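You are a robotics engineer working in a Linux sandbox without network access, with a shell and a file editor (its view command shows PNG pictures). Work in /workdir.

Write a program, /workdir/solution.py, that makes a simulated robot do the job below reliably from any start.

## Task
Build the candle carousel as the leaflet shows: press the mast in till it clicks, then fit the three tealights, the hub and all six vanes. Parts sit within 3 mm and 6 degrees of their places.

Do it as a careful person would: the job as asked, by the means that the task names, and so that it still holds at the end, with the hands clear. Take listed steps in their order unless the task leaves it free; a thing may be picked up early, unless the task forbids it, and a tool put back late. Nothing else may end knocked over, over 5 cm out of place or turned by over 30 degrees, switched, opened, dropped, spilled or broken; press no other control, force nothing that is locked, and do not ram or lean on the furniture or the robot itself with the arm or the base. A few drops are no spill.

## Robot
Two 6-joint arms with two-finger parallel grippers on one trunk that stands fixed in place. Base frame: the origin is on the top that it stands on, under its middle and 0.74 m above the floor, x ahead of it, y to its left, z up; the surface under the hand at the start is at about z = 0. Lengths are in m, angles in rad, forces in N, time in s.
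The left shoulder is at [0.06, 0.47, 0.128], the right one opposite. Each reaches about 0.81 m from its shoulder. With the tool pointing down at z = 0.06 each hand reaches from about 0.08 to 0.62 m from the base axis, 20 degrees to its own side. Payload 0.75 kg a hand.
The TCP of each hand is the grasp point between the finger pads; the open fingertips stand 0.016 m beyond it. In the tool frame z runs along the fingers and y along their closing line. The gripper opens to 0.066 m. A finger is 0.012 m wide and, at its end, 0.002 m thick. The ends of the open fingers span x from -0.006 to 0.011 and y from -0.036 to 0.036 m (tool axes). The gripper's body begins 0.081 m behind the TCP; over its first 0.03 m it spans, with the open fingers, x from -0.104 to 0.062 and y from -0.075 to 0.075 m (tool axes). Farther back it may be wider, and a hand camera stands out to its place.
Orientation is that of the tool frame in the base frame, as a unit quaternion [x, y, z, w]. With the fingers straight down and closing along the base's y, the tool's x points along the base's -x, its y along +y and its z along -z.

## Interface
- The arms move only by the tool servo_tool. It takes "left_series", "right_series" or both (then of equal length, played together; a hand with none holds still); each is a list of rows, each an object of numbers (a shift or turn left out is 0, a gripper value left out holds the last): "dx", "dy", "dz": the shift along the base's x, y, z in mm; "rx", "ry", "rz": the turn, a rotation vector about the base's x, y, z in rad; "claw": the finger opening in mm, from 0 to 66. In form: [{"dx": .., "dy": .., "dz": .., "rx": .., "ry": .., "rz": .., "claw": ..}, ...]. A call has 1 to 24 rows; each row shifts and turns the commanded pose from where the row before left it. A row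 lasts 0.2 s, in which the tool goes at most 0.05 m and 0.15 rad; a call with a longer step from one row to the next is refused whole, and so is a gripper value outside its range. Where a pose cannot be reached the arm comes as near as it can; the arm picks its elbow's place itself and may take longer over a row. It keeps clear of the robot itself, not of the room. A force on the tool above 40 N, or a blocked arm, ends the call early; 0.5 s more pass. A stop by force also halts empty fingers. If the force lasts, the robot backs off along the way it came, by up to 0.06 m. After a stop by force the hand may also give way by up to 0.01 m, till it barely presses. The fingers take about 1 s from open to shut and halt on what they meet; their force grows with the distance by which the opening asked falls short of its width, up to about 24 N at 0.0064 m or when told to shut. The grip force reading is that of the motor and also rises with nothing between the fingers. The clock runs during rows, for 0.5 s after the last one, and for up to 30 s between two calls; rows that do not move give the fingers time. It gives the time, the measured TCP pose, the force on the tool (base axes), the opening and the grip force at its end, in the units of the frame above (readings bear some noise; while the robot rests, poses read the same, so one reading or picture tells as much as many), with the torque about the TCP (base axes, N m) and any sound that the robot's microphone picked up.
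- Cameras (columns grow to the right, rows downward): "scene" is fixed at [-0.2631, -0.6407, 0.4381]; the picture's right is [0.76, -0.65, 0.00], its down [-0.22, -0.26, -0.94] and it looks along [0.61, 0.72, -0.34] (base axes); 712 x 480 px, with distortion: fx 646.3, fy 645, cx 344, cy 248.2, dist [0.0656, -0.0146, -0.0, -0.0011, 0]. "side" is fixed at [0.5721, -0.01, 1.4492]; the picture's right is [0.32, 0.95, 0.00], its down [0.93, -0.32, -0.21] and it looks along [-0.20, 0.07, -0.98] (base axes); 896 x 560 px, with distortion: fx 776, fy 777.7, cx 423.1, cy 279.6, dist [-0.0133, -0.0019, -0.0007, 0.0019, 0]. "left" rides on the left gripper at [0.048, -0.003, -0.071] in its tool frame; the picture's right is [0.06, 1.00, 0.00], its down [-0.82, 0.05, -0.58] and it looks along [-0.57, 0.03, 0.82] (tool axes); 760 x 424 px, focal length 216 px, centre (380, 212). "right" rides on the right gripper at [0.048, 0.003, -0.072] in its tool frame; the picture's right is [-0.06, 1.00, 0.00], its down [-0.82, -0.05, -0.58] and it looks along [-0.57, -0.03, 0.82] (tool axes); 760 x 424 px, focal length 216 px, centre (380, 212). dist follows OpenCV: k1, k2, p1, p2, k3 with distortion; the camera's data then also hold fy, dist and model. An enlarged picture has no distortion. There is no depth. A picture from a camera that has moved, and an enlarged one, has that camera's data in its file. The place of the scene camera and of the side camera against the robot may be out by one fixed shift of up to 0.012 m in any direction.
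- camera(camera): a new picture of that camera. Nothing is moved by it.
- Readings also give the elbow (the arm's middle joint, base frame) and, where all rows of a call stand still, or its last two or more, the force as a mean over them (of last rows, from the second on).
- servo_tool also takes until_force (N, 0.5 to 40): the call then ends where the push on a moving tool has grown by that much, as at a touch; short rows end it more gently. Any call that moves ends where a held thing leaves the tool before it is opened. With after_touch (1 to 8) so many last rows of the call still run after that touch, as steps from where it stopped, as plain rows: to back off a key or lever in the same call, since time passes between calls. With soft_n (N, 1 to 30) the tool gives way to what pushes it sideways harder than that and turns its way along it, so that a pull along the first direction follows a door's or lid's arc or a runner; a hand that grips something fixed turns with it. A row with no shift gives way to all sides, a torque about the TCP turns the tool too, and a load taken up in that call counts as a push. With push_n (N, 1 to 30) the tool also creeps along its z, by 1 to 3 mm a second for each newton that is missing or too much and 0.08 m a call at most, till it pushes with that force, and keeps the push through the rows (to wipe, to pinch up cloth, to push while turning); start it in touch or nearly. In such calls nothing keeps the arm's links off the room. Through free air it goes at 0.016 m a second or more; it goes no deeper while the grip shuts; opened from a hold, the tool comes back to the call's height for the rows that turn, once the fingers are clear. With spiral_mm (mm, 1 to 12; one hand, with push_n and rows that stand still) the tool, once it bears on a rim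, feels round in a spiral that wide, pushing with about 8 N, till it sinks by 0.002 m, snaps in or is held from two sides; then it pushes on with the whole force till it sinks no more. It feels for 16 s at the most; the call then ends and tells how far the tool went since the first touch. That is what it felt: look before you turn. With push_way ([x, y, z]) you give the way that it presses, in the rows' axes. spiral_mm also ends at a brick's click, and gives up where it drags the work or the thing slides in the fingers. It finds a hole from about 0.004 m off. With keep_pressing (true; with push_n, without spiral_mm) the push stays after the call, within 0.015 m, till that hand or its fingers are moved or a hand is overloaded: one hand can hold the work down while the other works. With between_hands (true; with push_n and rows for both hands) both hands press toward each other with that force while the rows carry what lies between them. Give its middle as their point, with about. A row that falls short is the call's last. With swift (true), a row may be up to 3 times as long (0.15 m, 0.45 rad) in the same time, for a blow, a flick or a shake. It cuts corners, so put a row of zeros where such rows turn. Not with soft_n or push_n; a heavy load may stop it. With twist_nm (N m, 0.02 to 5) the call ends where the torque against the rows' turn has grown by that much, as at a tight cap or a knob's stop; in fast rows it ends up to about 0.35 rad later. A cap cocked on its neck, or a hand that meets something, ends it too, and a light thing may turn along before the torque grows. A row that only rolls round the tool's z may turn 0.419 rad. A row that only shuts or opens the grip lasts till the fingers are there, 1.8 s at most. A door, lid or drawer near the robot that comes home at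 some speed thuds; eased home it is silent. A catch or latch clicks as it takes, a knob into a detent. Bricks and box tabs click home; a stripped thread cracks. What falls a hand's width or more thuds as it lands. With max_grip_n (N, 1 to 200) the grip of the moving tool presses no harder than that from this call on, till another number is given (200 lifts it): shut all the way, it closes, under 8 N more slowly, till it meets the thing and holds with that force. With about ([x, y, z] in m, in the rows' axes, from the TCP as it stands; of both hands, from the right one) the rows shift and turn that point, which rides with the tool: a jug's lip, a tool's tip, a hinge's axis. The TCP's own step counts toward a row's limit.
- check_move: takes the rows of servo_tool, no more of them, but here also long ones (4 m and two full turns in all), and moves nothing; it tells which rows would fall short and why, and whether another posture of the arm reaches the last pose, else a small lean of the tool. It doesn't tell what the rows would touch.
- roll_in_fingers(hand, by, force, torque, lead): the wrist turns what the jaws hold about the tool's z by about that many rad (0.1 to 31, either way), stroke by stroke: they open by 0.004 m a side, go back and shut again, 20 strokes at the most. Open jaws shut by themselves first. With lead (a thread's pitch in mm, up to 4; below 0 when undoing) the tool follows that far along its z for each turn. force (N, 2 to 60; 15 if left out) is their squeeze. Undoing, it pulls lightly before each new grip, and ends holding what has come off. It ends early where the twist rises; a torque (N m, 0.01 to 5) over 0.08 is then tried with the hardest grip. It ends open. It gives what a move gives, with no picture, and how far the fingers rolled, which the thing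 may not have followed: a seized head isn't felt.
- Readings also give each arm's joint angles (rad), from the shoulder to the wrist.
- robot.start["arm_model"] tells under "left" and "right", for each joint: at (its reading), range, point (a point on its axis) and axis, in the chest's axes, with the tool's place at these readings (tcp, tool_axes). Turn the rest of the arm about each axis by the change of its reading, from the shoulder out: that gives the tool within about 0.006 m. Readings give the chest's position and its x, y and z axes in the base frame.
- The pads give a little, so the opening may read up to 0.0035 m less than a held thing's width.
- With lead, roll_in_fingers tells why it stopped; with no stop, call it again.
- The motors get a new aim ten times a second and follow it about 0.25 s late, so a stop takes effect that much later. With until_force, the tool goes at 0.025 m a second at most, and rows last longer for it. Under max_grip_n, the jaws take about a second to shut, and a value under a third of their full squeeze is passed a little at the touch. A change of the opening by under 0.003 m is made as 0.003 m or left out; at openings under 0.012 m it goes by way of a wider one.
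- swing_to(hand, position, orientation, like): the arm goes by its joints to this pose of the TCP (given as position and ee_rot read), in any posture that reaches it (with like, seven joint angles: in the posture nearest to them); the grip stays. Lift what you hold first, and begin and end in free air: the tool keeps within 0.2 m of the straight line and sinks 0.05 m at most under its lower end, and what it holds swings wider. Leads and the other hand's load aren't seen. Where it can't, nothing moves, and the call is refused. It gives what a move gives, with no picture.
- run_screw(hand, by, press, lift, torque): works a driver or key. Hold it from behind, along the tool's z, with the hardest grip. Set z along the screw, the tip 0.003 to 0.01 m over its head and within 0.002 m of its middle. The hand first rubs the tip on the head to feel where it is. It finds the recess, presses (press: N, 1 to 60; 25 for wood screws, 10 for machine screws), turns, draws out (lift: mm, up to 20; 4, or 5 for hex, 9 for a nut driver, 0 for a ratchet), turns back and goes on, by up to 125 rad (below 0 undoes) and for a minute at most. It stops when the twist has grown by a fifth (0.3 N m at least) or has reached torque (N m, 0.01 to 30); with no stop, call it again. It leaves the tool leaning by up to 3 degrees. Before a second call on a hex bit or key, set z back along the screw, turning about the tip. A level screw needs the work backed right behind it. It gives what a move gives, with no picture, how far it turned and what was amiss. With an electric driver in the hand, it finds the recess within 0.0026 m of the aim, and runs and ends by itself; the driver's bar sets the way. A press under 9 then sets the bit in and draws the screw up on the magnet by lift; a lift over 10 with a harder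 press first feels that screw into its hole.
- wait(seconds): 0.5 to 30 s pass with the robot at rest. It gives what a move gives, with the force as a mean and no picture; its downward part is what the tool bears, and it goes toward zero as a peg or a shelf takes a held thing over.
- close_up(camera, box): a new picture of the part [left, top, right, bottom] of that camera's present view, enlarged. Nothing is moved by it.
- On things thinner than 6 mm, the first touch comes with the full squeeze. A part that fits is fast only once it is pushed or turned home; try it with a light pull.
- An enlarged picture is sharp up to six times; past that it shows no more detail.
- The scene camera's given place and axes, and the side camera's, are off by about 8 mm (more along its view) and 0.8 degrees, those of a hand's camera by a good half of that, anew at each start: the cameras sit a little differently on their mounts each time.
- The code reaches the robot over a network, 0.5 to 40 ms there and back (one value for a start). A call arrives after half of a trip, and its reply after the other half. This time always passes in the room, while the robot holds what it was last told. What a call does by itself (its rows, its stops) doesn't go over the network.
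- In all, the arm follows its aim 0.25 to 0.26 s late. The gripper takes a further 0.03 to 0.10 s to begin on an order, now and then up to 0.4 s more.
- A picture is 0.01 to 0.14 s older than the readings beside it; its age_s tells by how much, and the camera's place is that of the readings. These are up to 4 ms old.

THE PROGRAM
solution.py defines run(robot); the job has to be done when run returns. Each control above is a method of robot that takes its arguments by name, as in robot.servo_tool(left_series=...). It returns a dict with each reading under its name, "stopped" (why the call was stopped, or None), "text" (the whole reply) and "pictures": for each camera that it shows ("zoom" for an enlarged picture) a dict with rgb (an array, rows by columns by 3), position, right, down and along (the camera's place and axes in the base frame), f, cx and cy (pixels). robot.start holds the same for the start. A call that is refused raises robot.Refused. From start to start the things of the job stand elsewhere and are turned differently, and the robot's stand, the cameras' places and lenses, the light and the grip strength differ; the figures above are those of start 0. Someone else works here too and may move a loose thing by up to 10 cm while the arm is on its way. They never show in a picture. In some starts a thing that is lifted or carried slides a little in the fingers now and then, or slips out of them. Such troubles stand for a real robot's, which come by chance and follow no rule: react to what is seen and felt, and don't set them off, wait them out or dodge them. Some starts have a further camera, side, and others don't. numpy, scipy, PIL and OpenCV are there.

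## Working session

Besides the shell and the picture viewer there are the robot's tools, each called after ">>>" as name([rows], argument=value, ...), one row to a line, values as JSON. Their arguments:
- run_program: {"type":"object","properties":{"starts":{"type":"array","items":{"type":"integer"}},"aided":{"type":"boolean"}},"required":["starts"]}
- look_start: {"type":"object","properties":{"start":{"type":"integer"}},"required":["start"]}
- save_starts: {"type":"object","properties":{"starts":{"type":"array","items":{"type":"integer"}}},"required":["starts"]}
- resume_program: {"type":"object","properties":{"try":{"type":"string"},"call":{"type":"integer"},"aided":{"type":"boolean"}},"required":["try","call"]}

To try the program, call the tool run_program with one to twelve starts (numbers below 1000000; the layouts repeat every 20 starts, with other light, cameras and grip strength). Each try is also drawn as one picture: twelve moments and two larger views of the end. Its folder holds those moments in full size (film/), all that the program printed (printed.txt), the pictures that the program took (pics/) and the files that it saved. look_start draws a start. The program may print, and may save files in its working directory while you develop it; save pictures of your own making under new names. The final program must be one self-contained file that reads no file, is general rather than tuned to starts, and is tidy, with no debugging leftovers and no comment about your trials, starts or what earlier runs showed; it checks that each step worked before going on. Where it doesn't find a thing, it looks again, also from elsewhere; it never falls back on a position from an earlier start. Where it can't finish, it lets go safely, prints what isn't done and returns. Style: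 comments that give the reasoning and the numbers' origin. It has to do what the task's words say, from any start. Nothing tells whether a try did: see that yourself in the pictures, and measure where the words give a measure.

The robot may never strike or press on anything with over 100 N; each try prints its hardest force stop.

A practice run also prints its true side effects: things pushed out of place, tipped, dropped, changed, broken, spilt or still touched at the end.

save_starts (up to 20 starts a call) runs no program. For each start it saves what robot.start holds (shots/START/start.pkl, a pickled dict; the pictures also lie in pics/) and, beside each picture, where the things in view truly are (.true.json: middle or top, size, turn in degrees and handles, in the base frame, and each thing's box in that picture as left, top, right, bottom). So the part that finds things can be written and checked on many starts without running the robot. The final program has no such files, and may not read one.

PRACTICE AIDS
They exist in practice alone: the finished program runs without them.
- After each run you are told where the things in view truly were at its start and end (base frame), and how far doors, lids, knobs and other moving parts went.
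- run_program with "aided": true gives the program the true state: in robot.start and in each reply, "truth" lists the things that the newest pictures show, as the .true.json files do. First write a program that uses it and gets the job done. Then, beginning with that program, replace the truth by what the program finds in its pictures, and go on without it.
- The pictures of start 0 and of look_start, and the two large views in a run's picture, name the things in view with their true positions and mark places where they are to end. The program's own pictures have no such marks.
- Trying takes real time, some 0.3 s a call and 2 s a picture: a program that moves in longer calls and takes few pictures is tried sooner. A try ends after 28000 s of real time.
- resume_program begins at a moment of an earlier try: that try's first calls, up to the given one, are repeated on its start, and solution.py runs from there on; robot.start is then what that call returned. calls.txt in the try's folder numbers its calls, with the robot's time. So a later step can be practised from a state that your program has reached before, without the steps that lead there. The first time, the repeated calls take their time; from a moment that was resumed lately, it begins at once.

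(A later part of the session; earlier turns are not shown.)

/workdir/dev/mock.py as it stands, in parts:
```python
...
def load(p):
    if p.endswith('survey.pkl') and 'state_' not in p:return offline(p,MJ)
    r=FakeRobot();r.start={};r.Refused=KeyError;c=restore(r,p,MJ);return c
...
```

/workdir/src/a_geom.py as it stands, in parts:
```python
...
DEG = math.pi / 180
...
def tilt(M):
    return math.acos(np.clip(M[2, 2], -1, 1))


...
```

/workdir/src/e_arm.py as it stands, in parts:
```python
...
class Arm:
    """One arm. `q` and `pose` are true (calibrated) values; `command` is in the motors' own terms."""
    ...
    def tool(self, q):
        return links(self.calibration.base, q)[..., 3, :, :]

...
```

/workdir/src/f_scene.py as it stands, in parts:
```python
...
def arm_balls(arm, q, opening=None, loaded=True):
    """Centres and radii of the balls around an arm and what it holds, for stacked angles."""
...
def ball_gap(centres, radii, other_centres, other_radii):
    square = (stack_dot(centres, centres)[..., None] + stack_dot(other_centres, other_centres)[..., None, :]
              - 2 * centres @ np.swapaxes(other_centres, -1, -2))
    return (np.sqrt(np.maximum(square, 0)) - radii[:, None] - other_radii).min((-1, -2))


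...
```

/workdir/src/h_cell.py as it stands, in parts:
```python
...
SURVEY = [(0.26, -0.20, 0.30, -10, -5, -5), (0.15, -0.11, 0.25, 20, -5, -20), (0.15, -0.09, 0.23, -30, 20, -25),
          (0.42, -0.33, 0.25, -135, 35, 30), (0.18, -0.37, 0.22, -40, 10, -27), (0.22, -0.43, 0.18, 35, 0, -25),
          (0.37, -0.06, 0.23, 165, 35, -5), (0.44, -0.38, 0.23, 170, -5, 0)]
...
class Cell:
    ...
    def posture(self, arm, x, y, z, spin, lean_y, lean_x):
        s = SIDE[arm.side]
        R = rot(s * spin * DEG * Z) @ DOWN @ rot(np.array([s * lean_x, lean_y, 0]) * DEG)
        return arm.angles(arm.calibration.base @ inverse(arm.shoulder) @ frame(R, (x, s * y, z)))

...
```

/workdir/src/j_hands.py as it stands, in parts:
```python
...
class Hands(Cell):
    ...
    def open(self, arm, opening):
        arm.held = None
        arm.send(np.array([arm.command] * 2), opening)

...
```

```bash
cd /workdir; cat src/j_hands.py
```

```text
# --------------------------------------------------------------------------
# Picking up, handing over and putting in place, each checked by eye
# --------------------------------------------------------------------------

POSTURE_DOUBT = prior(np.array([1, 1, 0.7]) * MM, 0.5 * DEG)    # how far two postures of the calibrated arms disagree
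GRIP_DOUBT = prior(np.array([0.8, 0.5, 0.8]) * MM, np.array([1.5, 3, 2.5]) * DEG)     # in the tool's axes
# How a thing may have moved unseen. The fingers fix it across their faces, but it may slide between them.
ANY_WAY = prior(6 * MM, 9 * DEG)
ON_THE_TABLE = prior(np.array([6, 6, 1.5]) * MM, np.array([2, 2, 9]) * DEG)
IN_THE_FINGERS = prior(np.array([6, 1, 6]) * MM, np.array([3, 10, 6]) * DEG)
EMPTY = 0.4 * MM        # shut fingers read less than this; on a petal they read 0.8 mm


class Lost(Trouble):
    """A part is not where it was believed to be."""

    def __init__(self, thing):
        super().__init__("the %s is not where it was" % thing.name)
        self.thing = thing


def loosened(information, by):
    """A belief after some more doubt has come in."""
    return np.linalg.inv(np.linalg.inv(information + prior(0.005, 0.15)) + np.linalg.inv(by))


def turned_belief(information, R):
    both = np.kron(np.eye(2), R)
    return both @ information @ both.T


def is_home(thing, seat):
    """Within the 3 mm and 6 degrees allowed, less the error of a measurement (and a vane's droop)."""
    distance, angle = pose_change(thing.shape, seat.pose, thing.pose)
    if thing.shape is VANE:
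        return distance < 2.2 * MM and angle < 4.5 * DEG
    return distance < 2.7 * MM and angle < 5 * DEG


def in_slot(thing, seat):
    """Whether a vane has its peg at least partly in a slot."""
    distance, angle = pose_change(thing.shape, seat.pose, thing.pose)
    return thing.shape is VANE and distance < PEG_LENGTH * MM and angle < 20 * DEG


class Hands(Cell):
    def __init__(self, robot):
        super().__init__(robot)
        self.planner = Planner(self.scene)

    def close_look(self, arm, thing):
        return self.look(arm, thing.middle, thing.shape.radius + 0.008)

    def refit(self, thing, views, belief, slack=ANY_WAY, riders=()):
        """Fit a thing near where it is believed to be, then with more slack; tells whether it is there."""
        movers, things = [thing, *riders], self.scene.things
        expected = [mover.pose for mover in movers]
        best = Fit(), expected, belief
        for reaches, belief in (((3, 2, 1.5, 1), belief), ((10, 7, 4, 2.5, 1.5, 1), loosened(belief, slack))):
            for mover, pose in zip(movers, expected):
                mover.pose = pose
            fit = fit_edges([(view, thing) for view in views], movers, things, reaches, belief)
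            if fit.share > best[0].share + 0.1 * (best[0].share > thing.shape.least_share):
                best = fit, [mover.pose for mover in movers], belief
            if fit.share > 0.8:
                break
        fit, poses, belief = best
        found = fit.share > thing.shape.least_share and fit.count >= 25
        log("refit", thing.name, "share %.2f" % fit.share, fit.count, difference(expected[0], poses[0]) / [MM, MM, MM, DEG, DEG, DEG])
        for mover, pose in zip(movers, poses if found else expected):
            mover.pose = pose
        if found:
            thing.information = fit.information + belief
        keep(self, "view", views, thing)
        return found

    def sight(self, arm, thing, slack=ANY_WAY):
        return self.refit(thing, [self.close_look(arm, thing)], loosened(thing.information, POSTURE_DOUBT), slack)

    def sight_held(self, arm, view=None):
        """Measure how the part lies in the fingers."""
        thing, view = arm.held, view or self.close_look(arm, arm.held)
        belief, slack = (turned_belief(doubt, arm.pose[:3, :3]) for doubt in (GRIP_DOUBT, IN_THE_FINGERS))
        for swung in (0, 20, -20, 40, -40) if arm.opening > EMPTY else (0,):
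            thing.pose = arm.pose @ shift(*TIP) @ turn(Y, swung * DEG) @ shift(*-TIP) @ arm.grip
            if self.refit(thing, [view], belief, slack):
                arm.grip = inverse(arm.pose) @ thing.pose
                return
        thing.pose = arm.pose @ arm.grip
        raise Lost(thing)

    def match_rotor(self, view, spin):
        """Fit the rotor from a trial turn. Gives the share of its slots' and shanks' edges found, and the fitted turn.

        The hub's rim looks the same at any turn, and the petals wobble too much to count.
        """
        rotor = self.scene.rotor()
        trial = [Thing(t.name, t.shape, about_mast(spin) @ t.pose) for t in rotor]
        things = trial + [t for t in self.scene.things if t not in rotor]
        fit = fit_edges([(view, t) for t in trial], trial, things, (5, 3, 1.5), prior(1 * MM, np.array([1.5, 1.5, 6]) * DEG))
        found = [m["good"][m["in_hole"] if m["thing"] is trial[0] else m["outline"] & (m["colours"] == WOOD)]
                 for m in fit.matches]
        return sum(map(np.sum, found)) / (sum(map(len, found)) + 3), wrapped(yaw(trial[0].pose) - yaw(rotor[0].pose))

    def sight_rotor(self, arm, view=None):
        """Measure the hub on its needle, where it tips by two degrees and spins at a touch. Gives its turn."""
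        scene = self.scene
        scene.reseat()
        hub, *vanes = scene.rotor()
        before, view = yaw(hub.pose), view or self.close_look(arm, hub)
        # The right turn finds some 90 % of the edges, a wrong one under 45 %, and one that is
        # off by whole slots up to 85 %. A greater turn has to fit clearly better than a smaller one.
        share, spin = self.match_rotor(view, 0)
        for trial in (7, -7, 14, -14, 21, -21, 28, -28):
            if share < 0.8:
                share, spin = max((share, spin), self.match_rotor(view, trial * DEG), key=lambda m: m[0] - 0.2 * abs(m[1]))
        if vanes and share < 0.7:
            other = max(self.match_rotor(view, spin + k * 60 * DEG) for k in range(1, 6))
            if other[0] > max(share + 0.2, 0.8):
                share, spin = other
        log("rotor", "%.2f %.0f" % (share, spin / DEG))
        scene.spin_rotor(spin * (share > 0.45))
        belief = prior(1 * MM, 1.5 * DEG)
        if not self.refit(hub, [view], belief, prior(3 * MM, np.array([5, 5, 1]) * DEG), vanes) and share < 0.45:
            raise Lost(hub)
        scene.note_spin()
        return wrapped(yaw(hub.pose) - before)

    def expect_rotor(self, arm, view=None):
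        if abs(self.sight_rotor(arm, view)) > 10 * DEG:
            raise Trouble("the hub has turned")

    def await_rotor(self, arm):
        """Watch the hub till it has come to rest."""
        for count in range(10):
            if count:
                arm.call(self.robot.wait, seconds=1.0)
            if abs(self.sight_rotor(arm)) < (2 if count else 4) * DEG:
                break
        self.scene.reseat()

    def shut(self, arm, width):
        """Close the fingers; tells whether they have met something of this width."""
        arm.send(np.array([arm.command] * 2), 0.0)
        log("shut on", "%.1f of %.1f" % (arm.opening / MM, width / MM), arm.reply[arm.side + "_finger_force"])
        # The pads give by up to 3.5 mm.
        return max(width - 0.0045, EMPTY) < arm.opening < width + 0.003

    def open(self, arm, opening):
        arm.held = None
        arm.send(np.array([arm.command] * 2), opening)

    def let_go(self, arm, opening):
        self.open(arm, opening)
        self.draw_back(arm)

    def draw_back(self, arm):
        arm.go(arm.pose @ shift(z=-0.012), 0.006, rest=0)
        arm.go(arm.pose @ shift(z=0.012 - HOVER), 0.02)

    def reach_in(self, reach, thing):
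        """From the hover, bring the open fingers round a part. Tells whether they have got there."""
        arm, tool = reach.arm, thing.pose @ reach.grasp.hold
        arm.go(tool @ shift(z=-0.014), 0.02, within=1 * MM)
        arm.go(tool, 0.006, within=1.3 * MM)
        log("at grasp", (apply(arm.pose, TIP) - apply(tool, TIP)) / MM)
        return arm.miss(tool) < 3 * MM

    def take(self, reach, thing):
        arm = reach.arm
        if not (self.reach_in(reach, thing) and self.shut(arm, reach.grasp.width)):
            thing.shunned.add((arm, reach.grasp))
            self.let_go(arm, reach.opening)
            raise Trouble("the fingers missed the " + thing.name)
        # The closing fingers draw the part to their middle.
        grip = inverse(arm.pose) @ thing.pose
        grip[1, 3] -= apply(grip @ reach.grasp.hold, TIP)[1]
        arm.held, arm.grip, arm.grasp = thing, grip, reach.grasp
        thing.pose = arm.pose @ grip

    def pick(self, reach, thing):
        arm, planned = reach.arm, thing.pose
        self.travel(arm, reach.hover, reach.opening)
        if not self.sight(arm, thing, ON_THE_TABLE):
            raise Lost(thing)
        distance, angle = apart(planned @ reach.grasp.hold, thing.pose @ reach.grasp.hold)
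        if distance > 0.005 or angle > 8 * DEG:
            raise Trouble("the %s has shifted" % thing.name)
        self.take(reach, thing)
        arm.go(shift(z=0.004) @ arm.pose, 0.004, rest=0)
        arm.go(shift(z=LIFT - 0.004) @ arm.pose, 0.012)
        self.sight_held(arm)

    def hand_over(self, giving, taking):
        giver, taker, thing = giving.arm, taking.arm, giving.arm.held
        self.travel(giver, giving.hover)
        self.travel(taker, taking.hover, taking.opening, meeting=True)
        if not self.sight(taker, thing):
            thing.shunned.add((taker, taking.grasp))
            raise Lost(thing)
        giver.grip = inverse(giver.pose) @ thing.pose
        self.take(taking, thing)
        self.let_go(giver, giving.opening)
        self.sight_held(taker)

    def aim(self, arm, seat):
        """One picture of the held part and its seat: what is off in the calibration then cancels."""
        scene, thing, over, support = self.scene, arm.held, arm.pose, seat.support
        scene.reseat()
        if thing.shape is HUB and support.shape is MAST:
            # The hub hides the needle below it, so draw it aside, away from the camera.
            with contextlib.suppress(Trouble):
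                arm.go(shift(*-0.042 * unit(over[:3, 0] * [1, 1, 0]) + 0.005 * Z) @ over, 0.02)
        view = self.look(arm, (apply(seat.pose, thing.shape.entry) + thing.middle) / 2, 0.065)
        self.sight_held(arm, view)
        if support.shape is HUB:
            self.expect_rotor(arm, view)
            # The peg will right the hub; and should it have drawn the hub up, it has to push it down again.
            seen, known = (apply(pose, HUB_TOP * MM * Z) for pose in (support.pose, support.seat.pose))
            support.pose = shift(*np.clip(seen - known, -0.002, 0.002)) @ support.seat.pose
        elif support is not scene.board:
            # Where it is too much hidden, its known place is good to a millimetre as well.
            self.refit(support, [view], prior(np.array([1, 1, 0.5]) * MM, 0.2 * DEG))

    def lower(self, arm, seat, height, step, within=None):
        """Take the held part to this height over its seat. Gives the height that it has got to."""
        point = apply(arm.grip, arm.held.shape.entry)
        goal = shift(z=height) @ seat.pose @ inverse(arm.grip)
        arm.go(goal, step, within, point)
        miss = apply(arm.pose, point) - apply(goal, point)
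        log("lowered to", "%.0f" % (height / MM), miss / MM, difference(goal, arm.pose)[3:] / DEG, arm.reply[arm.side + "_contact_force"])
        return height + miss[2]

    def enter(self, arm, seat):
        """Get the held part a little way into its seat; if it stays on the rim, look and aim again."""
        for _ in range(4):
            self.aim(arm, seat)
            if np.linalg.norm((arm.held.pose - seat.pose)[:2, 3]) > 0.01:
                self.lower(arm, seat, seat.depth + OVER, 0.02)
            self.lower(arm, seat, seat.depth + 0.003, 0.008, 0.9 * MM)
            # The arm gives about 1 mm per newton, so a part on the rim is pressed with some 6 N only.
            if self.lower(arm, seat, max(seat.depth - 0.007, -0.001), 0.003) < max(seat.depth - 0.003, 0.003):
                return
            self.lower(arm, seat, seat.depth + 0.01, 0.006)
        raise Trouble("the %s doesn't go in" % arm.held.name)

    def push_down(self, arm, seat):
        """Aim below the seat, which presses by as many newtons as millimetres, till the part is down."""
        # A vane jams at any height at which it is let go, and the hub tips away under it by a millimetre.
        for below in (0.003, 0.007) if arm.held.shape is VANE else (0.001, 0.005):
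            if self.lower(arm, seat, -below, 0.003) < 0.001:
                break

    def press_home(self, arm):
        """Push the mast down till its catch is heard; such a push fit takes 30 N at the most."""
        for force in (18, 24, 30):
            if not arm.snapped:
                arm.call(self.robot.servo_tool, **{arm.side + "_series": [{}] * 7}, push_n=force, push_way=[0, 0, -1])
        arm.anchor()

    def place(self, reach):
        """Put the held part in its seat and open the fingers."""
        arm, seat, thing = reach.arm, reach.seat, reach.arm.held
        self.travel(arm, reach.hover)
        arm.snapped = False
        self.enter(arm, seat)
        # From here on the part is safer let go than drawn out again.
        with contextlib.suppress(Trouble):
            if thing.shape is MAST:
                self.lower(arm, seat, -0.001, 0.003)
                self.press_home(arm)
            elif seat.depth > 0.007:
                self.push_down(arm, seat)
        self.open(arm, reach.opening)
        thing.pose, thing.shunned = seat.pose, set()

    def press_again(self, vane):
        """Push a vane on into its slot; pulling it out would lift the hub off with it. Gives the arm."""
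        grasps = [g for g in grasps_of("vane") if g.seats]
        reach = min((r for arm in self.arms for r in self.planner.picks(arm, vane, grasps, 1)),
                    key=lambda r: r.cost, default=None)
        if not reach:
            raise Trouble("a vane that stands too high is out of reach")
        arm, local = reach.arm, inverse(vane.seat.pose) @ vane.pose
        self.travel(arm, reach.hover, reach.opening)
        self.expect_rotor(arm)
        vane.pose = vane.seat.pose @ local
        self.sight(arm, vane)
        self.take(reach, vane)
        with contextlib.suppress(Trouble):
            self.lower(arm, vane.seat, -0.007, 0.003)
        self.let_go(arm, reach.opening)
        return arm

    def second_look(self, arm, thing, views):
        """Add a close view of a thing from another side."""
        for arm in (arm, arm.other):
            goal = self.viewpoint(arm, thing, 0.07, unlike=[view.pose[:3, 3] for view in views])
            if goal is not None and not arm.held:
                with contextlib.suppress(Trouble):
                    self.travel(arm, goal)
                    return views.append(self.seat_look(arm, thing))

    def seat_look(self, arm, thing):
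        """A close view of a seated part; of a vane, together with the hub."""
        if thing.shape is VANE:
            return self.look(arm, apply(thing.pose, 0.02 * X), 0.075)
        return self.close_look(arm, thing)

    def sits(self, arm, thing):
        """Whether a part is home in its seat. Raises Lost if it is gone."""
        views = [self.seat_look(arm, thing)]
        for again in (False, True):
            self.scene.reseat()
            if again:
                self.second_look(arm, thing, views)
            if thing.shape is VANE:     # it is judged against the hub as the same picture shows it
                views = views[-1:]
                self.sight_rotor(views[0].arm, views[0])
            found = self.refit(thing, views, prior(np.array([0.8, 0.8, 1.5]) * MM, 2 * DEG))
            log("off seat", thing.name, np.array(pose_change(thing.shape, thing.seat.pose, thing.pose)) / [MM, DEG], difference(thing.seat.pose, thing.pose) / [MM, MM, MM, DEG, DEG, DEG])
            if found and is_home(thing, thing.seat):
                return True
        if not found:
            raise Lost(thing)
        return False

    def drag_rotor(self, arm, angle):
        """With the open fingers round a seated vane, turn the hub. Caged so, it neither jams nor runs on."""
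        path, done = self.planner.drag(arm, arm.pose, angle)
        log("drag", angle / DEG, done / DEG)
        if len(path):
            for q in path[[len(path) // 2, -1]]:
                if ball_gap(*arm_balls(arm, q), *arm_balls(arm.other, arm.other.q)) < 0.06:
                    self.park(arm.other, make_way=False)
            arm.follow(path, rest=2)
            self.scene.spin_rotor(done)

    def turn_rotor(self, arms, angle):
        reach = self.planner.crank(arms, angle)
        if not reach:
            raise Trouble("the hub can't be turned")
        arm = reach.arm
        if arm.other.held:
            self.park(arm.other)
        self.travel(arm, reach.hover, reach.opening)
        self.expect_rotor(arm)
        if self.reach_in(reach, reach.vane):
            self.drag_rotor(arm, angle)
        self.draw_back(arm)
        self.await_rotor(arm)
```

```bash
cd /workdir; cat src/k_job.py; cat dev/xlib.py dev/x_full.py
```

```text
# --------------------------------------------------------------------------
# The job: the leaflet's steps in their order, and what to do when one fails
# --------------------------------------------------------------------------

KIT = {"mast": 1, "tealight": 3, "hub": 1, "vane": 6}     # in the leaflet's order
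TRIES_A_PART = 6


class Job(Hands):
    def __init__(self, robot):
        super().__init__(robot)
        self.leads = []             # places where a part has gone missing
        self.inspected = set()      # kinds of parts that have been seen complete

    def facing(self, arm):
        """The direction from the mast to an arm's shoulder."""
        x, y = (arm.calibration.base - BASE_POSE)[:2, 3]
        return math.atan2(y, x)

    def free_seats(self, name):
        scene = self.scene
        if name == "mast":
            local = shift(z=(BASE_HEIGHT - SOCKET_DEPTH) * MM)
            return [Seat(scene.base, local @ turn(Z, k * 30 * DEG), SOCKET_DEPTH * MM) for k in range(12)]
        if name == "hub":
            # At best with a slot 30 degrees to either side of the left arm, which fits most vanes.
            local = shift(z=(MAST_LENGTH - NEEDLE_LENGTH) * MM) @ turn(Z, self.facing(self.left) + 30 * DEG)
            return [Seat(scene.seated("mast")[0], local @ turn(Z, k * 20 * DEG), NEEDLE_LENGTH * MM, 0.2 * (k % 3 > 0))
                    for k in range(18)]
        support, places, depth = ((scene.base, POCKETS, POCKET_DEPTH) if name == "tealight"
                                  else (scene.seated("hub")[0], SLOTS, PEG_LENGTH))
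        seats = [Seat(support, local, depth * MM) for local in places
                 if not any(np.allclose(local, part.seat.local) for part in scene.seated(name))]
        if name == "vane" and scene.seated(name):
            # An arm reaches the slots within some 40 degrees of its own side; others have to be brought there.
            for direction in [self.facing(arm) + aside * DEG for arm in self.arms for aside in (-25, 0, 25)]:
                spin, seat = min(((wrapped(direction - yaw(s.pose)), s) for s in seats if not s.spin),
                                 key=lambda entry: abs(entry[0]))
                if abs(spin) > 15 * DEG:
                    seats.append(Seat(support, seat.local, seat.depth, 0.6 + 0.3 * abs(spin), spin))
        return seats

    def missing(self):
        return {name: count - sum(part.name == name for part in self.scene.parts) for name, count in KIT.items()}

    def take_stock(self, views, **region):
        """Add the missing parts that some views show. Gives places where others may be."""
        found, hints = find_parts(views, self.scene, self.missing(), list(self.scene.parts), **region)
        self.scene.parts += found
        # A part that was lost sight of may be in its place after all.
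        for name, support in (("tealight", None), ("hub", "mast"), ("vane", "hub")):
            for part in found:
                if part.name == name and (not support or self.scene.seated(support)):
                    part.seat = next((seat for seat in self.free_seats(name)
                                      if not seat.spin and (is_home(part, seat) or in_slot(part, seat))), None)
                    if part.seat and name == "hub":
                        self.scene.note_spin()
        log("found", [(t.name, t.middle / MM) for t in found], "hints", hints)
        return hints

    def look_around(self, place):
        """Look for missing parts round a place, from up to four sides."""
        marker, views = Thing("place", VANE, shift(*place - VANE.centre)), []
        arms = sorted((arm for arm in self.arms if not arm.held), key=lambda arm: np.linalg.norm(arm.pose[:3, 3] - place))
        # Beside the mast, a part may also have stayed on the rotor.
        top = 0.22 if self.scene.rotor() and np.linalg.norm(place[:2]) < 0.15 else 0.075
        for back in (0.13, 0.1, 0.16, 0.1):
            for arm in arms:
                goal = self.viewpoint(arm, marker, back, unlike=[view.pose[:3, 3] for view in views])
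                if goal is not None:
                    with contextlib.suppress(Trouble):
                        self.travel(arm, goal, WIDE_OPEN)
                        views.append(self.look(arm))
                        break
            if len(views) >= 2:
                self.drop_absent(views)
                self.take_stock(views, low=place[:2] - 0.17, high=np.r_[place[:2] + 0.17, top])
                if not any(self.missing().values()):
                    break

    def drop_absent(self, views):
        """Forget the loose parts that should show well in some views and don't."""
        for part in self.scene.loose():
            trial, others = copy.copy(part), [t for t in self.scene.things if t is not part]
            near = [view for view in views if np.linalg.norm(view.pose[:3, 3] - part.middle) < 0.33]
            fit = fit_edges([(view, trial) for view in near], [trial], others, (3, 2, 1.5), prior(1.5 * MM, 2 * DEG))
            if fit.count > 120 and fit.share < 0.8 * part.shape.least_share:
                log("absent", part.name, part.middle / MM, fit.share, fit.count)
                self.scene.parts.remove(part)

    def search(self):
        """Look over the whole table again, and then closely wherever it shows a trace of a missing part."""
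        views = [view for arm in self.arms if not arm.held for view in self.sweep(arm, SURVEY)]
        self.drop_absent(views)
        self.follow_up(self.take_stock(views))

    def follow_up(self, hints):
        for place in hints:
            if any(self.missing().values()) and all(np.linalg.norm(place - p.middle) > 0.03 for p in self.scene.parts):
                self.look_around(place)

    def choose(self, name):
        """The loose part of a kind to go next, and the plan for it.

        Those on top go first, then those near the mast, which the petals would later be in the way of.
        """
        def covered(part):
            points = apply(part.pose, part.shape.skin(4)[0]) + 0.008 * Z
            return any(other.shape.distance(apply(inverse(other.pose), points)).min() < 0
                       for other in self.scene.loose() if other is not part)

        seats = self.free_seats(name)
        for part in sorted(self.scene.loose(name),
                           key=lambda p: covered(p) + 0.1 * len(p.shunned) + np.linalg.norm(p.middle[:2])):
            pair = self.planner.plan(part, seats)
            if pair:
                log("PLAN", name, part.middle / MM, describe(pair))
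                return part, pair
        # Perhaps it only seems so, and a closer look shows it to lie otherwise.
        raise Lost(min(self.scene.loose(name), key=lambda p: np.linalg.det(p.information)))

    def fetch(self, name):
        for _ in range(4):
            part, pair = self.choose(name)
            if not pair.placing.seat.spin:
                break
            self.turn_rotor(self.arms, pair.placing.seat.spin)
        self.pick(pair.pick, part)
        return pair.pick.arm

    def deliver(self, arm):
        """Bring the held part to its seat, or to a place from which that can be done."""
        part = arm.held
        for _ in range(6):
            holding = Reach(arm, Grasp(inverse(arm.grip), arm.grasp.width, seats=arm.grasp.seats), None, None, 0)
            pair = self.planner.plan(part, self.free_seats(part.name), holding)
            log("DELIVER", part.name, pair and describe(pair))
            if not pair:
                break
            if pair.meeting:
                self.hand_over(*pair.meeting)
                arm = arm.other
            elif pair.placing.seat.spin:
                self.turn_rotor([arm.other], pair.placing.seat.spin)
            else:
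                self.place(pair.placing)
                return self.release(arm, part, pair.placing.seat)
        self.lay_down(arm)

    def release(self, arm, part, seat):
        """Draw back from a placed part, and count it as done only if it is seen to sit."""
        scene = self.scene
        part.information = prior(1.5 * MM, np.array([0.5, 0.5, 3]) * DEG)
        if seat.support is not scene.board and (part.shape is not MAST or arm.snapped):
            part.seat = self.free_seats("mast")[0] if part.shape is MAST else seat
        self.draw_back(arm)
        if part in scene.rotor():
            self.await_rotor(arm)
        if part.seat and part.shape is MAST:
            # Once it has clicked it is locked, and must not be pulled at whatever the picture says.
            with contextlib.suppress(Lost):
                part.doubtful = not self.sits(arm, part)
        elif part.seat:
            self.check(arm, part)
        scene.reseat()

    def check(self, arm, part):
        """See to it that a seated part is home, or else no longer counts as seated."""
        for presses_left in (2, 1, 0):
            part.doubtful = not self.sits(arm, part)
            if part.doubtful and not in_slot(part, part.seat):
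                part.seat = None
                raise Trouble("the %s doesn't sit in its place" % part.name)
            if not (part.doubtful and presses_left):
                return
            with contextlib.suppress(Trouble):
                arm = self.press_again(part)

    def inspect(self, name):
        """Look over all the parts of a kind once more: fitting one may have disturbed another."""
        for part in self.scene.seated(name):
            self.check(self.watcher(part), part)
            self.scene.reseat()
        self.inspected.add(name)

    def watcher(self, part):
        """An arm whose camera has a part in view; one is brought there if need be."""
        arms = sorted(self.arms, key=lambda arm: np.linalg.norm(arm.pose[:3, 3] - part.middle))
        for arm in arms:
            if self.in_view(arm, part):
                return arm
        for arm in arms:
            goal = self.viewpoint(arm, part, 0.1)
            if goal is not None:
                self.travel(arm, goal, WIDE_OPEN)
                return arm
        raise Trouble("the %s can't be looked at" % part.name)

    def lay_down(self, arm):
        """Set the held part down on a free spot of the board, however it lies in the fingers."""
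        part, scene = arm.held, self.scene
        others = cKDTree(np.vstack([apply(t.pose, t.shape.skin(6)[0])[:, :2] for t in scene.standing()]))
        options = []
        for x, y, spin, lean in itertools.product((-0.12, -0.06, 0, 0.06), np.arange(-0.36, 0.37, 0.04),
                                                  range(0, 360, 45), (0, 30)):
            tool = frame(rot(spin * DEG * Z) @ DOWN @ rot(lean * DEG * Y), (x, y, 0))
            points = apply(tool, np.vstack([apply(arm.grip, part.shape.outposts()), TIP]))
            # Room all round lets it be picked up again; the lower it can be let go, the better.
            room = min(others.query(points[:, :2])[0].min(), (BOARD_HALF - np.abs(points[:, :2])).min() + 0.01,
                       np.linalg.norm(points[:, :2] - BASE_POSE[:2, 3], axis=1).min() - BASE_RADIUS * MM)
            tool[2, 3] = BOARD_TOP + 0.002 - points[:, 2].min()
            options.append((np.ptp(points[:, 2]) - 2 * min(room, 0.03) + 0.02 * abs(y), tool))
        for _, tool in sorted(options, key=lambda option: option[0]):
            q = arm.angles(np.array([shift(z=0.08) @ tool, tool, tool @ shift(z=-HOVER)]), 1)
            if (np.abs(q - q[1]).max() < 0.8 and scene.arm_gap(arm, q[:1], other=False)[0] > ROUTE_MARGIN
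                    and scene.hand_gap(tool, WIDE_OPEN, scene.standing()) > 0):
                break
        else:
            raise Trouble("there is no room to lay the %s down" % part.name)
        self.travel(arm, q[0])
        # Go down by steps, as the part may hang lower than it is believed to.
        for height in np.linspace(0.07, 0, 8):
            arm.go(shift(z=height) @ tool, 0.005)
            if arm.pose[2, 3] > tool[2, 3] + height + 0.004:
                break
        self.let_go(arm, min(arm.opening + 0.025, WIDE_OPEN))
        self.write_off(part)

    def write_off(self, part):
        """Forget where a part is, and note where to look for it."""
        scene = self.scene
        for thing in scene.rotor() if part.shape is HUB and part.seat else [part]:
            scene.parts.remove(thing)
        self.leads.append(np.r_[part.middle[:2], 0.025])

    def get_clear(self):
        """After a step has broken off, take the hands straight out of any tight place."""
        for arm in sorted(self.arms, key=lambda arm: bool(arm.held)):
            if self.scene.arm_gap(arm, arm.q[None])[0] < 0:
                with contextlib.suppress(Trouble):
                    if not arm.held:
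                        self.let_go(arm, min(arm.opening + 0.004, WIDE_OPEN))
                    elif self.scene.arm_gap(arm, arm.q[None], other=False)[0] < 0:
                        arm.go(shift(z=0.02) @ arm.pose, 0.006)

    def resume(self, arm):
        """Go on with the part that a hand should hold; it may have slid, or slipped out."""
        part = arm.held
        try:
            self.sight_held(arm)
        except Lost:
            if arm.opening > EMPTY:
                return self.lay_down(arm)
            self.open(arm, 0.03)
            self.inspected.clear()      # it may have fallen on what was finished
            return self.write_off(part)
        self.deliver(arm)

    def advance(self, name):
        """Do what comes next toward having all parts of a kind in place."""
        holder = next((arm for arm in self.arms if arm.held), None)
        if holder:
            self.resume(holder)
        elif self.leads:
            self.look_around(self.leads.pop())
        elif len(self.scene.seated(name)) == KIT[name]:
            self.inspect(name)
        elif self.scene.loose(name):
            self.deliver(self.fetch(name))
        else:
            self.search()

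    def next_step(self, tries):
        for name, count in KIT.items():
            complete = len(self.scene.seated(name)) == count
            if not complete or (count > 1 and name not in self.inspected):
                if tries[name] < TRIES_A_PART * count + 8:
                    return name
                if not complete and name != "tealight":     # the other parts don't rest on these
                    break
        return None

    def assemble(self):
        tries = collections.Counter()
        while name := self.next_step(tries):
            tries[name] += 1
            try:
                self.advance(name)
            except (Trouble, ValueError, ArithmeticError) as trouble:   # the last two: a degenerate fit
                log("TROUBLE", traceback.format_exc(limit=-3))
                if isinstance(trouble, Lost) and all(arm.held is not trouble.thing for arm in self.arms):
                    self.write_off(trouble.thing)
                self.get_clear()
            keep(self, "%s%d" % (name, len(self.scene.seated(name))))

    def build(self):
        self.follow_up(self.take_stock(self.survey()))
        keep(self, "survey")
        self.assemble()

    def finish(self):
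        """Leave the hands empty and clear of the work, and say what is not done."""
        for arm in self.arms:
            with contextlib.suppress(Trouble):
                if arm.held:
                    self.lay_down(arm)
        for arm in self.arms:
            with contextlib.suppress(Trouble):
                self.park(arm)
        for name, count in KIT.items():
            seated = self.scene.seated(name)
            if len(seated) < count:
                print("Not done: %d of %d %s(s) not fitted." % (count - len(seated), count, name))
            if any(part.doubtful for part in seated):
                print("Not sure: a %s may not be quite home." % name)


def run(robot):
    job = Job(robot)
    try:
        job.build()
    except Trouble as trouble:
        print("Stopped early:", trouble)
    job.finish()
import sys,time,pickle,traceback,os
import threading, os, sys, time, signal, faulthandler
class Timeout(BaseException): pass
def watchdog(sec):
    def h(*a): raise Timeout()
    try:
        signal.signal(signal.SIGALRM,h);signal.alarm(int(sec))
    except Exception as e: print('no alarm',e)
    def kill():
        time.sleep(sec+60);sys.stdout.flush();os._exit(3)
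    threading.Thread(target=kill,daemon=True).start()

np.set_printoptions(precision=2,suppress=True,linewidth=170)
def dump_view(v):
    return dict(rgb=cv2.imencode('.png',v.rgb,[cv2.IMWRITE_PNG_COMPRESSION,1])[1],f=v.f,cx=v.middle[0]+.5,cy=v.middle[1]+.5,pose=v.pose,cast=v.cast,side=v.arm.side,read=v.read_angles,
      blockers=[(b.name,round(abs(b.shape.corners[:,1]).min()*2000),b.pose) for b in v.blockers])
def dump_cal(c):
    return {a.side:(a.calibration.nominal_base,a.calibration.nominal_mount,a.calibration.errors) for a in c.arms}
_logf=None;_P=None;_nv=0
def log(*a):
    global _logf
    if _logf is None:_logf=open('log.txt','w')
    print('%4d %5.0f'%(_P.n,_P.clock) if _P else '',*a,file=_logf,flush=True)
class Proxy:
    def __init__(s,r):
        global _P
        s.r=r;s.n=0;s.clock=0;s.start=r.start;s.Refused=r.Refused;_P=s;s.last=r.start;s.truth=r.start.get('truth');s.origin=s.truth and board_origin(s.truth)
    def __getattr__(s,k):
        f=getattr(s.r,k)
        def g(**a):
            s.n+=1;o=f(**a)
            if 'left_position' in o:s.clock=o['clock'];s.last=o
            if o.get('truth'):s.truth=o['truth']
            for t in o['text'].split('\n'):
                if any(w in t.lower() for w in('sound','heard','click','thud','microph','slip','left the')):log('TEXT',t)
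            return o
        return g
def tdump(t):return {k:(v if k!='seat' or v is None else (v.support.name,v.local,v.depth)) for k,v in t.__dict__.items() if k not in('shape','shunned')}
def keep(c,what,views=None,thing=None):
    global _nv
    if what=='view':
        _nv+=1;os.makedirs('views',exist_ok=True)
        pickle.dump(dict(views=[dump_view(v) for v in views],things=[tdump(t) for t in c.scene.things],index=[t is thing for t in c.scene.things].index(True) if any(t is thing for t in c.scene.things) else -1,n=_P.n,truth=_P.truth,origin=_P.origin),open('views/%03d.pkl'%_nv,'wb'));log('   view',_nv,truth_error(thing));return
    S=dict(n=_P.n,start=_P.start,last=_P.last,base=tdump(c.scene.base),parts=[tdump(t) for t in c.scene.parts],extra=getattr(c,'extra',None),
      arms=[dict(cal=a.calibration.__dict__,lag=a.lag.__dict__,held=c.scene.parts.index(a.held) if a.held else None,rest={k:v for k,v in a.__dict__.items() if k in('command','casts','grip')},grasp=a.grasp and a.grasp.__dict__) for a in c.arms])
    pickle.dump(S,open('state_%s.pkl'%what,'wb'));log('STATE',what,'call',_P.n)
def restore(robot,path,cls):
    S=pickle.load(open(path,'rb'));now=robot.start;p=Proxy(robot);p.start=S['start'];p.n=S['n'];c=cls(p)
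    c.scene.base.__dict__.update(S['base']);c.scene.parts=[]
    for d in S['parts']:
        t=Thing(d['name'],SHAPES[d['name']],d['pose']);t.__dict__.update(d);c.scene.parts.append(t)
    for t in c.scene.parts:
        if t.seat:t.seat=Seat([x for x in c.scene.things if x.name==t.seat[0]][0],*t.seat[1:])
    c.extra=S['extra']
    for a,d in zip(c.arms,S['arms']):
        a.calibration.__dict__.update(d['cal']);a.lag.__dict__.update(d['lag']);a.__dict__.update(d['rest']);a.grasp=d.get('grasp') and Grasp(**d['grasp']);a.held=None if d['held'] is None else c.scene.parts[d['held']]
        a.note(S['last'])
        if 'left_position' in now:log('resume offset',np.array(now[a.side+'_position'])-S['last'][a.side+'_position']);a.note(now)
    p.last=S['last'];return c
def guarded(f,sec=1500):
    watchdog(sec);t0=time.time()
    try:f()
    except (Exception,Timeout) as e:log(traceback.format_exc());print('EXC',repr(e))
    log('real',time.time()-t0,'cpu',time.process_time())

BBOX={'vane':np.array([.0411,0,.003]),'hub':np.array([0,0,.017]),'tealight':np.array([0,0,.012]),'mast':np.array([0,0,.075]),'base':np.array([0,0,.01])}
def things_of(T):return T['things'] if isinstance(T,dict) else T
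def board_origin(T):
    b=[t for t in things_of(T) if 'board' in t['name']];return np.r_[b[0]['centre'][:2],0] if b else None
def truth_error(f):
    try:
        if not _P.truth:return ''
        at=apply(f.pose,BBOX[f.name])+_P.origin
        t=min((t for t in things_of(_P.truth) if f.name in t['name']),key=lambda t:np.linalg.norm(at-t['centre']))
        dy=(yaw(f.pose)/DEG-t['yaw']+{'tealight':90,'base':-90}.get(f.name,0)+180)%360-180
        if f.name=='hub':dy=(dy+30)%60-30
        return 'ERR %s yaw %.1f tilt %.1f/%d true %s %d'%(np.round((at-t['centre'])/MM,1),dy*(f.name!='mast'),tilt(f.pose)/DEG,t['tilt'],np.round((t['centre']-_P.origin)/MM),t['yaw'])
    except Exception as e:return repr(e)
def describe(p):
    d=lambda r:'%s w%.0f lean%.0f c%.2f'%(r.arm.side[0],r.grasp.width*1e3,math.degrees(math.acos(np.clip(-r.tool[2,2],-1,1))) if r.tool is not None else -1,r.cost)
    s=p.placing.seat
    return '%s -> %s%s on %s yaw %.0f spin %.0f'%(d(p.pick),'MEET(%s) '%d(p.meeting[0]) if p.meeting else '',d(p.placing),s.support.name,yaw(s.pose)/DEG,s.spin/DEG)
_run=run
def run(robot):
    guarded(lambda:_run(Proxy(robot)),3300)
```

```bash
cd /workdir; sed -n 150,178p src/f_scene.py; cat dev/dv2.py; cat > dev/t60.py <<'E'
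exec(open('/workdir/dev/dv2.py').read())
import pickle,glob
class R:
    class Refused(Exception):pass
for d in sorted(glob.glob('shots/*'),key=lambda s:int(s.split('/')[1])):
    r=R();r.start=pickle.load(open(d+'/start.pkl','rb'))
    out=[]
    for s in('left','right'):
        a=Arm(r,s);out.append('%s p%s tilt%.0f q%s'%(s[0],np.round(a.read_pose[:3,3],2),180-tilt(a.read_pose)/DEG,np.round(a.read_angles,2)))
    print(d[6:],*out)
E
timeout 100 python3 dev/t60.py; head -20 runs/025_start49/calls.txt | cut -c1-300; cat runs/025_start49/log.txt | head -30
```

```text
            count = np.cumprod(self.arm_gap(arm, q, opening, other) >= needed).sum()
            return b if count == len(q) else q[max(count - 3, 0)]

        if advance(ends[0], goal) is goal:
            return [goal]
        # The obvious detours, up or back from either end, are tried first.
        detours = arm.angles(np.array([shift(z=up) @ pose @ shift(z=-back) for pose in arm.tool(ends) for up, back in
                                       ((0.03, 0), (0.07, 0), (0.13, 0), (0.2, 0), (0, 0.04), (0.06, 0.05), (0, 0.09))]))
        detours = detours[~np.isnan(detours).any(1)]
        rng, ways = np.random.default_rng(0), []
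        for attempt in range(4):
            way = grow_trees(ends, rng.permutation(detours), advance, rng, 150 if ways else 500)
            if way:
                ways.append(straightened(straightened(way[::-1], advance)[::-1], advance))
        return min(ways, key=lambda way: sum(3 + np.linalg.norm(np.diff(way, axis=0) * ROWS_PER_RAD, axis=1)))[1:] if ways else None


def grow_trees(ends, detours, advance, rng, rounds):
    """A way between two sets of angles, by two random trees that grow toward each other (RRT-Connect)."""
    trees = [[[end]] for end in ends]       # each node is kept as the whole way to it

    def grow(tree, target):
        way = tree[np.argmin(np.linalg.norm((np.array([way[-1] for way in tree]) - target) * ROWS_PER_RAD, axis=1))]
        tree.append(way + [advance(way[-1], target)])
        return tree[-1]

    for count in range(rounds):
        tree, other = trees[count % 2], trees[1 - count % 2]
        if count // 2 < len(detours):
"""load all src modules (or up to a letter) into the caller's namespace"""
import sys,glob,pickle,time,json
sys.path.insert(0,'/workdir/dev')
from dv import *
for f in sorted(glob.glob('/workdir/src/*.py')):exec(compile(open(f).read(),f,'exec'),globals())
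G=globals()
def save(ims,cols=2,w=760,labels=None,name='a'): sheet(ims,f'/workdir/v/{name}.png',cols,w,labels)
def log(*a): print(*a)
def keep(*a,**k): pass
0 l p[0.34 0.25 0.27] tilt1 q[-0.68  0.    1.43 -0.    1.72 -0.67] r p[ 0.34 -0.09  0.22] tilt1 q[ 0.93  0.41  1.02 -0.    1.73  0.93]
1 l p[0.29 0.01 0.22] tilt1 q[-1.11  0.67  0.58 -0.    1.91 -1.1 ] r p[ 0.33 -0.34  0.28] tilt1 q[ 0.43 -0.18  1.61 -0.    1.73  0.43]
2 l p[0.34 0.11 0.22] tilt1 q[-0.92  0.35  1.11  0.    1.7  -0.91] r p[ 0.32 -0.14  0.22] tilt1 q[ 0.9   0.22  1.3  -0.    1.64  0.89]
3 l p[0.36 0.22 0.22] tilt1 q[-0.71  0.11  1.45  0.    1.6  -0.7 ] r p[ 0.34 -0.11  0.22] tilt1 q[ 0.92  0.36  1.1  -0.    1.7   0.92]
4 l p[0.35 0.07 0.22] tilt1 q[-0.95  0.55  0.79 -0.    1.82 -0.95] r p[ 0.31 -0.17  0.26] tilt1 q[0.88 0.13 1.32 0.   1.71 0.88]
5 l p[0.32 0.15 0.22] tilt1 q[-0.89  0.18  1.36 -0.    1.62 -0.88] r p[ 0.28 -0.07  0.28] tilt1 q[1.07 0.42 0.82 0.   1.92 1.07]
6 l p[0.34 0.24 0.22] tilt1 q[-0.69  0.03  1.55  0.    1.58 -0.68] r p[ 0.29 -0.02  0.22] tilt1 q[1.1  0.57 0.75 0.   1.84 1.09]
7 l p[0.34 0.08 0.22] tilt1 q[-0.94  0.48  0.91  0.    1.77 -0.94] r p[ 0.34 -0.24  0.25] tilt1 q[0.68 0.01 1.49 0.   1.66 0.68]
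8 l p[0.28 0.08 0.27] tilt1 q[-1.06  0.36  0.94 -0.    1.87 -1.06] r p[ 0.31 -0.16  0.22] tilt1 q[ 0.88  0.14  1.41 -0.    1.61  0.88]
9 l p[0.33 0.26 0.28] tilt1 q[-0.67 -0.03  1.42 -0.    1.76 -0.67] r p[ 0.28 -0.05  0.26] tilt1 q[ 1.08  0.5   0.74 -0.    1.91  1.08]
10 l p[0.31 0.28 0.3 ] tilt1 q[-0.65 -0.12  1.48  0.    1.8  -0.65] r p[ 0.29 -0.01  0.22] tilt1 q[1.11 0.68 0.56 0.   1.92 1.11]
11 l p[0.34 0.08 0.22] tilt1 q[-0.94  0.46  0.93 -0.    1.76 -0.93] r p[ 0.29 -0.2   0.32] tilt1 q[ 0.86  0.02  1.23 -0.    1.9   0.86]
12 l p[0.32 0.15 0.22] tilt1 q[-0.89  0.2   1.32 -0.    1.63 -0.89] r p[ 0.31 -0.16  0.28] tilt1 q[0.88 0.16 1.18 0.   1.81 0.87]
13 l p[0.35 0.07 0.22] tilt1 q[-0.95  0.52  0.84  0.    1.8  -0.94] r p[ 0.32 -0.16  0.26] tilt1 q[ 0.88  0.17  1.23 -0.    1.75  0.88]
14 l p[0.34 0.1  0.22] tilt1 q[-0.93  0.39  1.04 -0.    1.72 -0.92] r p[ 0.42 -0.31  0.22] tilt1 q[0.42 0.12 1.44 0.   1.6  0.42]
15 l p[0.34 0.08 0.24] tilt1 q[-0.94  0.48  0.84  0.    1.84 -0.93] r p[ 0.36 -0.2   0.22] tilt1 q[0.72 0.17 1.37 0.   1.62 0.71]
16 l p[0.33 0.12 0.22] tilt1 q[-0.91  0.31  1.17  0.    1.68 -0.9 ] r p[ 0.32 -0.16  0.22] tilt1 q[0.88 0.15 1.39 0.   1.61 0.88]
17 l p[0.34 0.24 0.22] tilt1 q[-0.68  0.02  1.56  0.    1.57 -0.68] r p[ 0.35 -0.03  0.22] tilt1 q[0.98 0.78 0.37 0.   2.01 0.98]
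18 l p[0.28 0.05 0.27] tilt1 q[-1.08  0.54  0.64  0.    1.98 -1.08] r p[ 0.3  -0.18  0.28] tilt1 q[ 0.88  0.1   1.27 -0.    1.78  0.87]
19 l p[0.34 0.1  0.22] tilt1 q[-0.93  0.4   1.03  0.    1.73 -0.92] r p[ 0.32 -0.15  0.22] tilt1 q[0.89 0.18 1.36 0.   1.62 0.88]
49 l p[0.34 0.25 0.22] tilt1 q[-0.68 -0.01  1.6  -0.    1.57 -0.67] r p[ 0.35 -0.04  0.22] tilt1 q[ 0.98  0.77  0.39 -0.    2.    0.98]
50 l p[0.27 0.23 0.33] tilt1 q[-0.85 -0.06  1.29  0.    1.92 -0.85] r p[ 0.29 -0.01  0.22] tilt1 q[1.11 0.68 0.56 0.   1.92 1.11]
69 l p[0.34 0.25 0.22] tilt1 q[-0.68 -0.    1.59 -0.    1.57 -0.68] r p[ 0.35 -0.07  0.22] tilt1 q[ 0.95  0.51  0.85 -0.    1.79  0.94]
70 l p[0.28 0.22 0.31] tilt1 q[-0.86 -0.04  1.35  0.    1.84 -0.85] r p[ 0.35 -0.05  0.22] tilt1 q[0.97 0.63 0.65 0.   1.88 0.96]
89 l p[0.36 0.31 0.22] tilt1 q[-0.48 -0.06  1.66 -0.    1.56 -0.48] r p[ 0.29 -0.02  0.22] tilt1 q[ 1.1   0.62  0.66 -0.    1.88  1.1 ]
90 l p[0.27 0.22 0.31] tilt1 q[-0.85 -0.06  1.35  0.    1.86 -0.85] r p[ 0.29 -0.01  0.22] tilt1 q[1.11 0.67 0.57 0.   1.92 1.11]
109 l p[0.3  0.19 0.28] tilt1 q[-0.86  0.05  1.33 -0.    1.78 -0.86] r p[ 0.35 -0.05  0.22] tilt1 q[ 0.97  0.65  0.62 -0.    1.9   0.96]
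110 l p[0.3  0.29 0.32] tilt1 q[-0.64 -0.13  1.41  0.    1.87 -0.64] r p[ 0.29 -0.04  0.26] tilt1 q[1.08 0.54 0.66 0.   1.95 1.08]
1 0.8 s swing_to
2 1.7 s servo_tool
3 3.2 s servo_tool
4 3.2 s camera
5 4.0 s swing_to
6 6.8 s servo_tool
7 11.3 s servo_tool
   7    11 real 12.583961248397827 cpu 1.380968781
```

```bash
cd /workdir; cat > dev/t61.py <<'E'
exec(open('/workdir/dev/dv2.py').read())
import pickle,glob
class R:
    class Refused(Exception):pass
for d in sorted(glob.glob('shots/*'),key=lambda s:int(s.split('/')[1])):
    r=R();r.start=pickle.load(open(d+'/start.pkl','rb'))
    c=Cell(r);out=[]
    for a in c.arms:
        g=c.posture(a,*SURVEY[0]);q=np.linspace(a.q,g,30)
        z=a.tool(q)[:,2,3]
        oq=a.other.q if a is c.left else c.posture(a.other,*SURVEY[0])
        gap=ball_gap(*arm_balls(a,q),*arm_balls(a.other,oq))
        out.append('%s z0 %.3f zmin %.3f gap0 %.3f min %.3f'%(a.side[0],z[0],z.min(),gap[0],gap.min()))
    print(d[6:],*out)
E
timeout 100 python3 dev/t61.py; grep -n "cut short" -A3 runs/025_start51/log.txt | head -20 | cut -c1-900
```

```text
0 l z0 0.269 zmin 0.269 gap0 0.174 min 0.156 r z0 0.222 zmin 0.222 gap0 0.157 min 0.157
1 l z0 0.222 zmin 0.222 gap0 0.188 min 0.188 r z0 0.277 zmin 0.277 gap0 0.385 min 0.240
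2 l z0 0.223 zmin 0.223 gap0 0.079 min 0.079 r z0 0.224 zmin 0.224 gap0 0.198 min 0.198
3 l z0 0.224 zmin 0.224 gap0 0.153 min 0.145 r z0 0.223 zmin 0.223 gap0 0.168 min 0.168
4 l z0 0.222 zmin 0.222 gap0 0.064 min 0.064 r z0 0.256 zmin 0.256 gap0 0.210 min 0.210
5 l z0 0.224 zmin 0.224 gap0 0.062 min 0.062 r z0 0.277 zmin 0.277 gap0 0.107 min 0.107
6 l z0 0.224 zmin 0.224 gap0 0.092 min 0.076 r z0 0.223 zmin 0.223 gap0 0.078 min 0.078
7 l z0 0.222 zmin 0.222 gap0 0.154 min 0.154 r z0 0.249 zmin 0.249 gap0 0.292 min 0.240
8 l z0 0.271 zmin 0.271 gap0 0.079 min 0.079 r z0 0.224 zmin 0.224 gap0 0.215 min 0.214
9 l z0 0.282 zmin 0.282 gap0 0.134 min 0.092 r z0 0.257 zmin 0.257 gap0 0.092 min 0.092
10 l z0 0.299 zmin 0.299 gap0 0.135 min 0.062 r z0 0.222 zmin 0.222 gap0 0.062 min 0.062
11 l z0 0.222 zmin 0.222 gap0 0.142 min 0.142 r z0 0.319 zmin 0.300 gap0 0.241 min 0.239
12 l z0 0.224 zmin 0.224 gap0 0.147 min 0.147 r z0 0.283 zmin 0.283 gap0 0.204 min 0.204
13 l z0 0.223 zmin 0.223 gap0 0.065 min 0.065 r z0 0.264 zmin 0.264 gap0 0.202 min 0.202
14 l z0 0.223 zmin 0.223 gap0 0.241 min 0.241 r z0 0.224 zmin 0.224 gap0 0.378 min 0.240
15 l z0 0.243 zmin 0.243 gap0 0.116 min 0.116 r z0 0.224 zmin 0.224 gap0 0.262 min 0.236
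16 l z0 0.223 zmin 0.223 gap0 0.107 min 0.107 r z0 0.224 zmin 0.224 gap0 0.211 min 0.211
17 l z0 0.224 zmin 0.224 gap0 0.104 min 0.091 r z0 0.222 zmin 0.222 gap0 0.107 min 0.107
18 l z0 0.269 zmin 0.269 gap0 0.053 min 0.053 r z0 0.280 zmin 0.280 gap0 0.216 min 0.216
19 l z0 0.222 zmin 0.222 gap0 0.077 min 0.077 r z0 0.223 zmin 0.223 gap0 0.206 min 0.206
49 l z0 0.224 zmin 0.224 gap0 0.112 min 0.096 r z0 0.222 zmin 0.222 gap0 0.107 min 0.107
50 l z0 0.332 zmin 0.300 gap0 0.092 min 0.062 r z0 0.222 zmin 0.222 gap0 0.062 min 0.062
69 l z0 0.224 zmin 0.224 gap0 0.146 min 0.129 r z0 0.222 zmin 0.222 gap0 0.138 min 0.138
70 l z0 0.308 zmin 0.300 gap0 0.121 min 0.120 r z0 0.222 zmin 0.222 gap0 0.120 min 0.120
89 l z0 0.224 zmin 0.224 gap0 0.162 min 0.070 r z0 0.222 zmin 0.222 gap0 0.070 min 0.070
90 l z0 0.315 zmin 0.300 gap0 0.084 min 0.063 r z0 0.222 zmin 0.222 gap0 0.063 min 0.063
109 l z0 0.282 zmin 0.282 gap0 0.083 min 0.083 r z0 0.222 zmin 0.222 gap0 0.119 min 0.119
110 l z0 0.320 zmin 0.300 gap0 0.167 min 0.086 r z0 0.262 zmin 0.262 gap0 0.086 min 0.086
249: 278   466 cut short clock: 466.1
250-left_position: [0.3614, -0.0249, 0.2153]
251-left_ee_rot: [0.694, -0.675, 0.189, 0.164]
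252-left_contact_force: [1.8, -2.0, -2.0]
--
274:    raise Trouble("a move was cut short: %s" % (reply["stopped"] or "out of reach"))
275:<run_path>.Trouble: a move was cut short: out of reach
276-
277- 279   467 STATE vane3 call 279
278- 279   467 PLAN vane [-211.02 -273.58   10.46] r w5 lean28 c0.98 -> MEET(r w5 lean93 c0.93) l w9 lean29 c1.02 on hub yaw -27 spin 0
--
281: 286   475 cut short clock: 474.7
282-left_position: [0.3614, -0.0247, 0.2177]
283-left_ee_rot: [0.693, -0.675, 0.19, 0.165]
284-left_contact_force: [1.5, -2.3, -0.2]
--
306:    raise Trouble("a move was cut short: %s" % (reply["stopped"] or "out of reach"))
307:<run_path>.Trouble: a move was cut short: out of reach
308-
309- 287   475 STATE vane3 call 287
```

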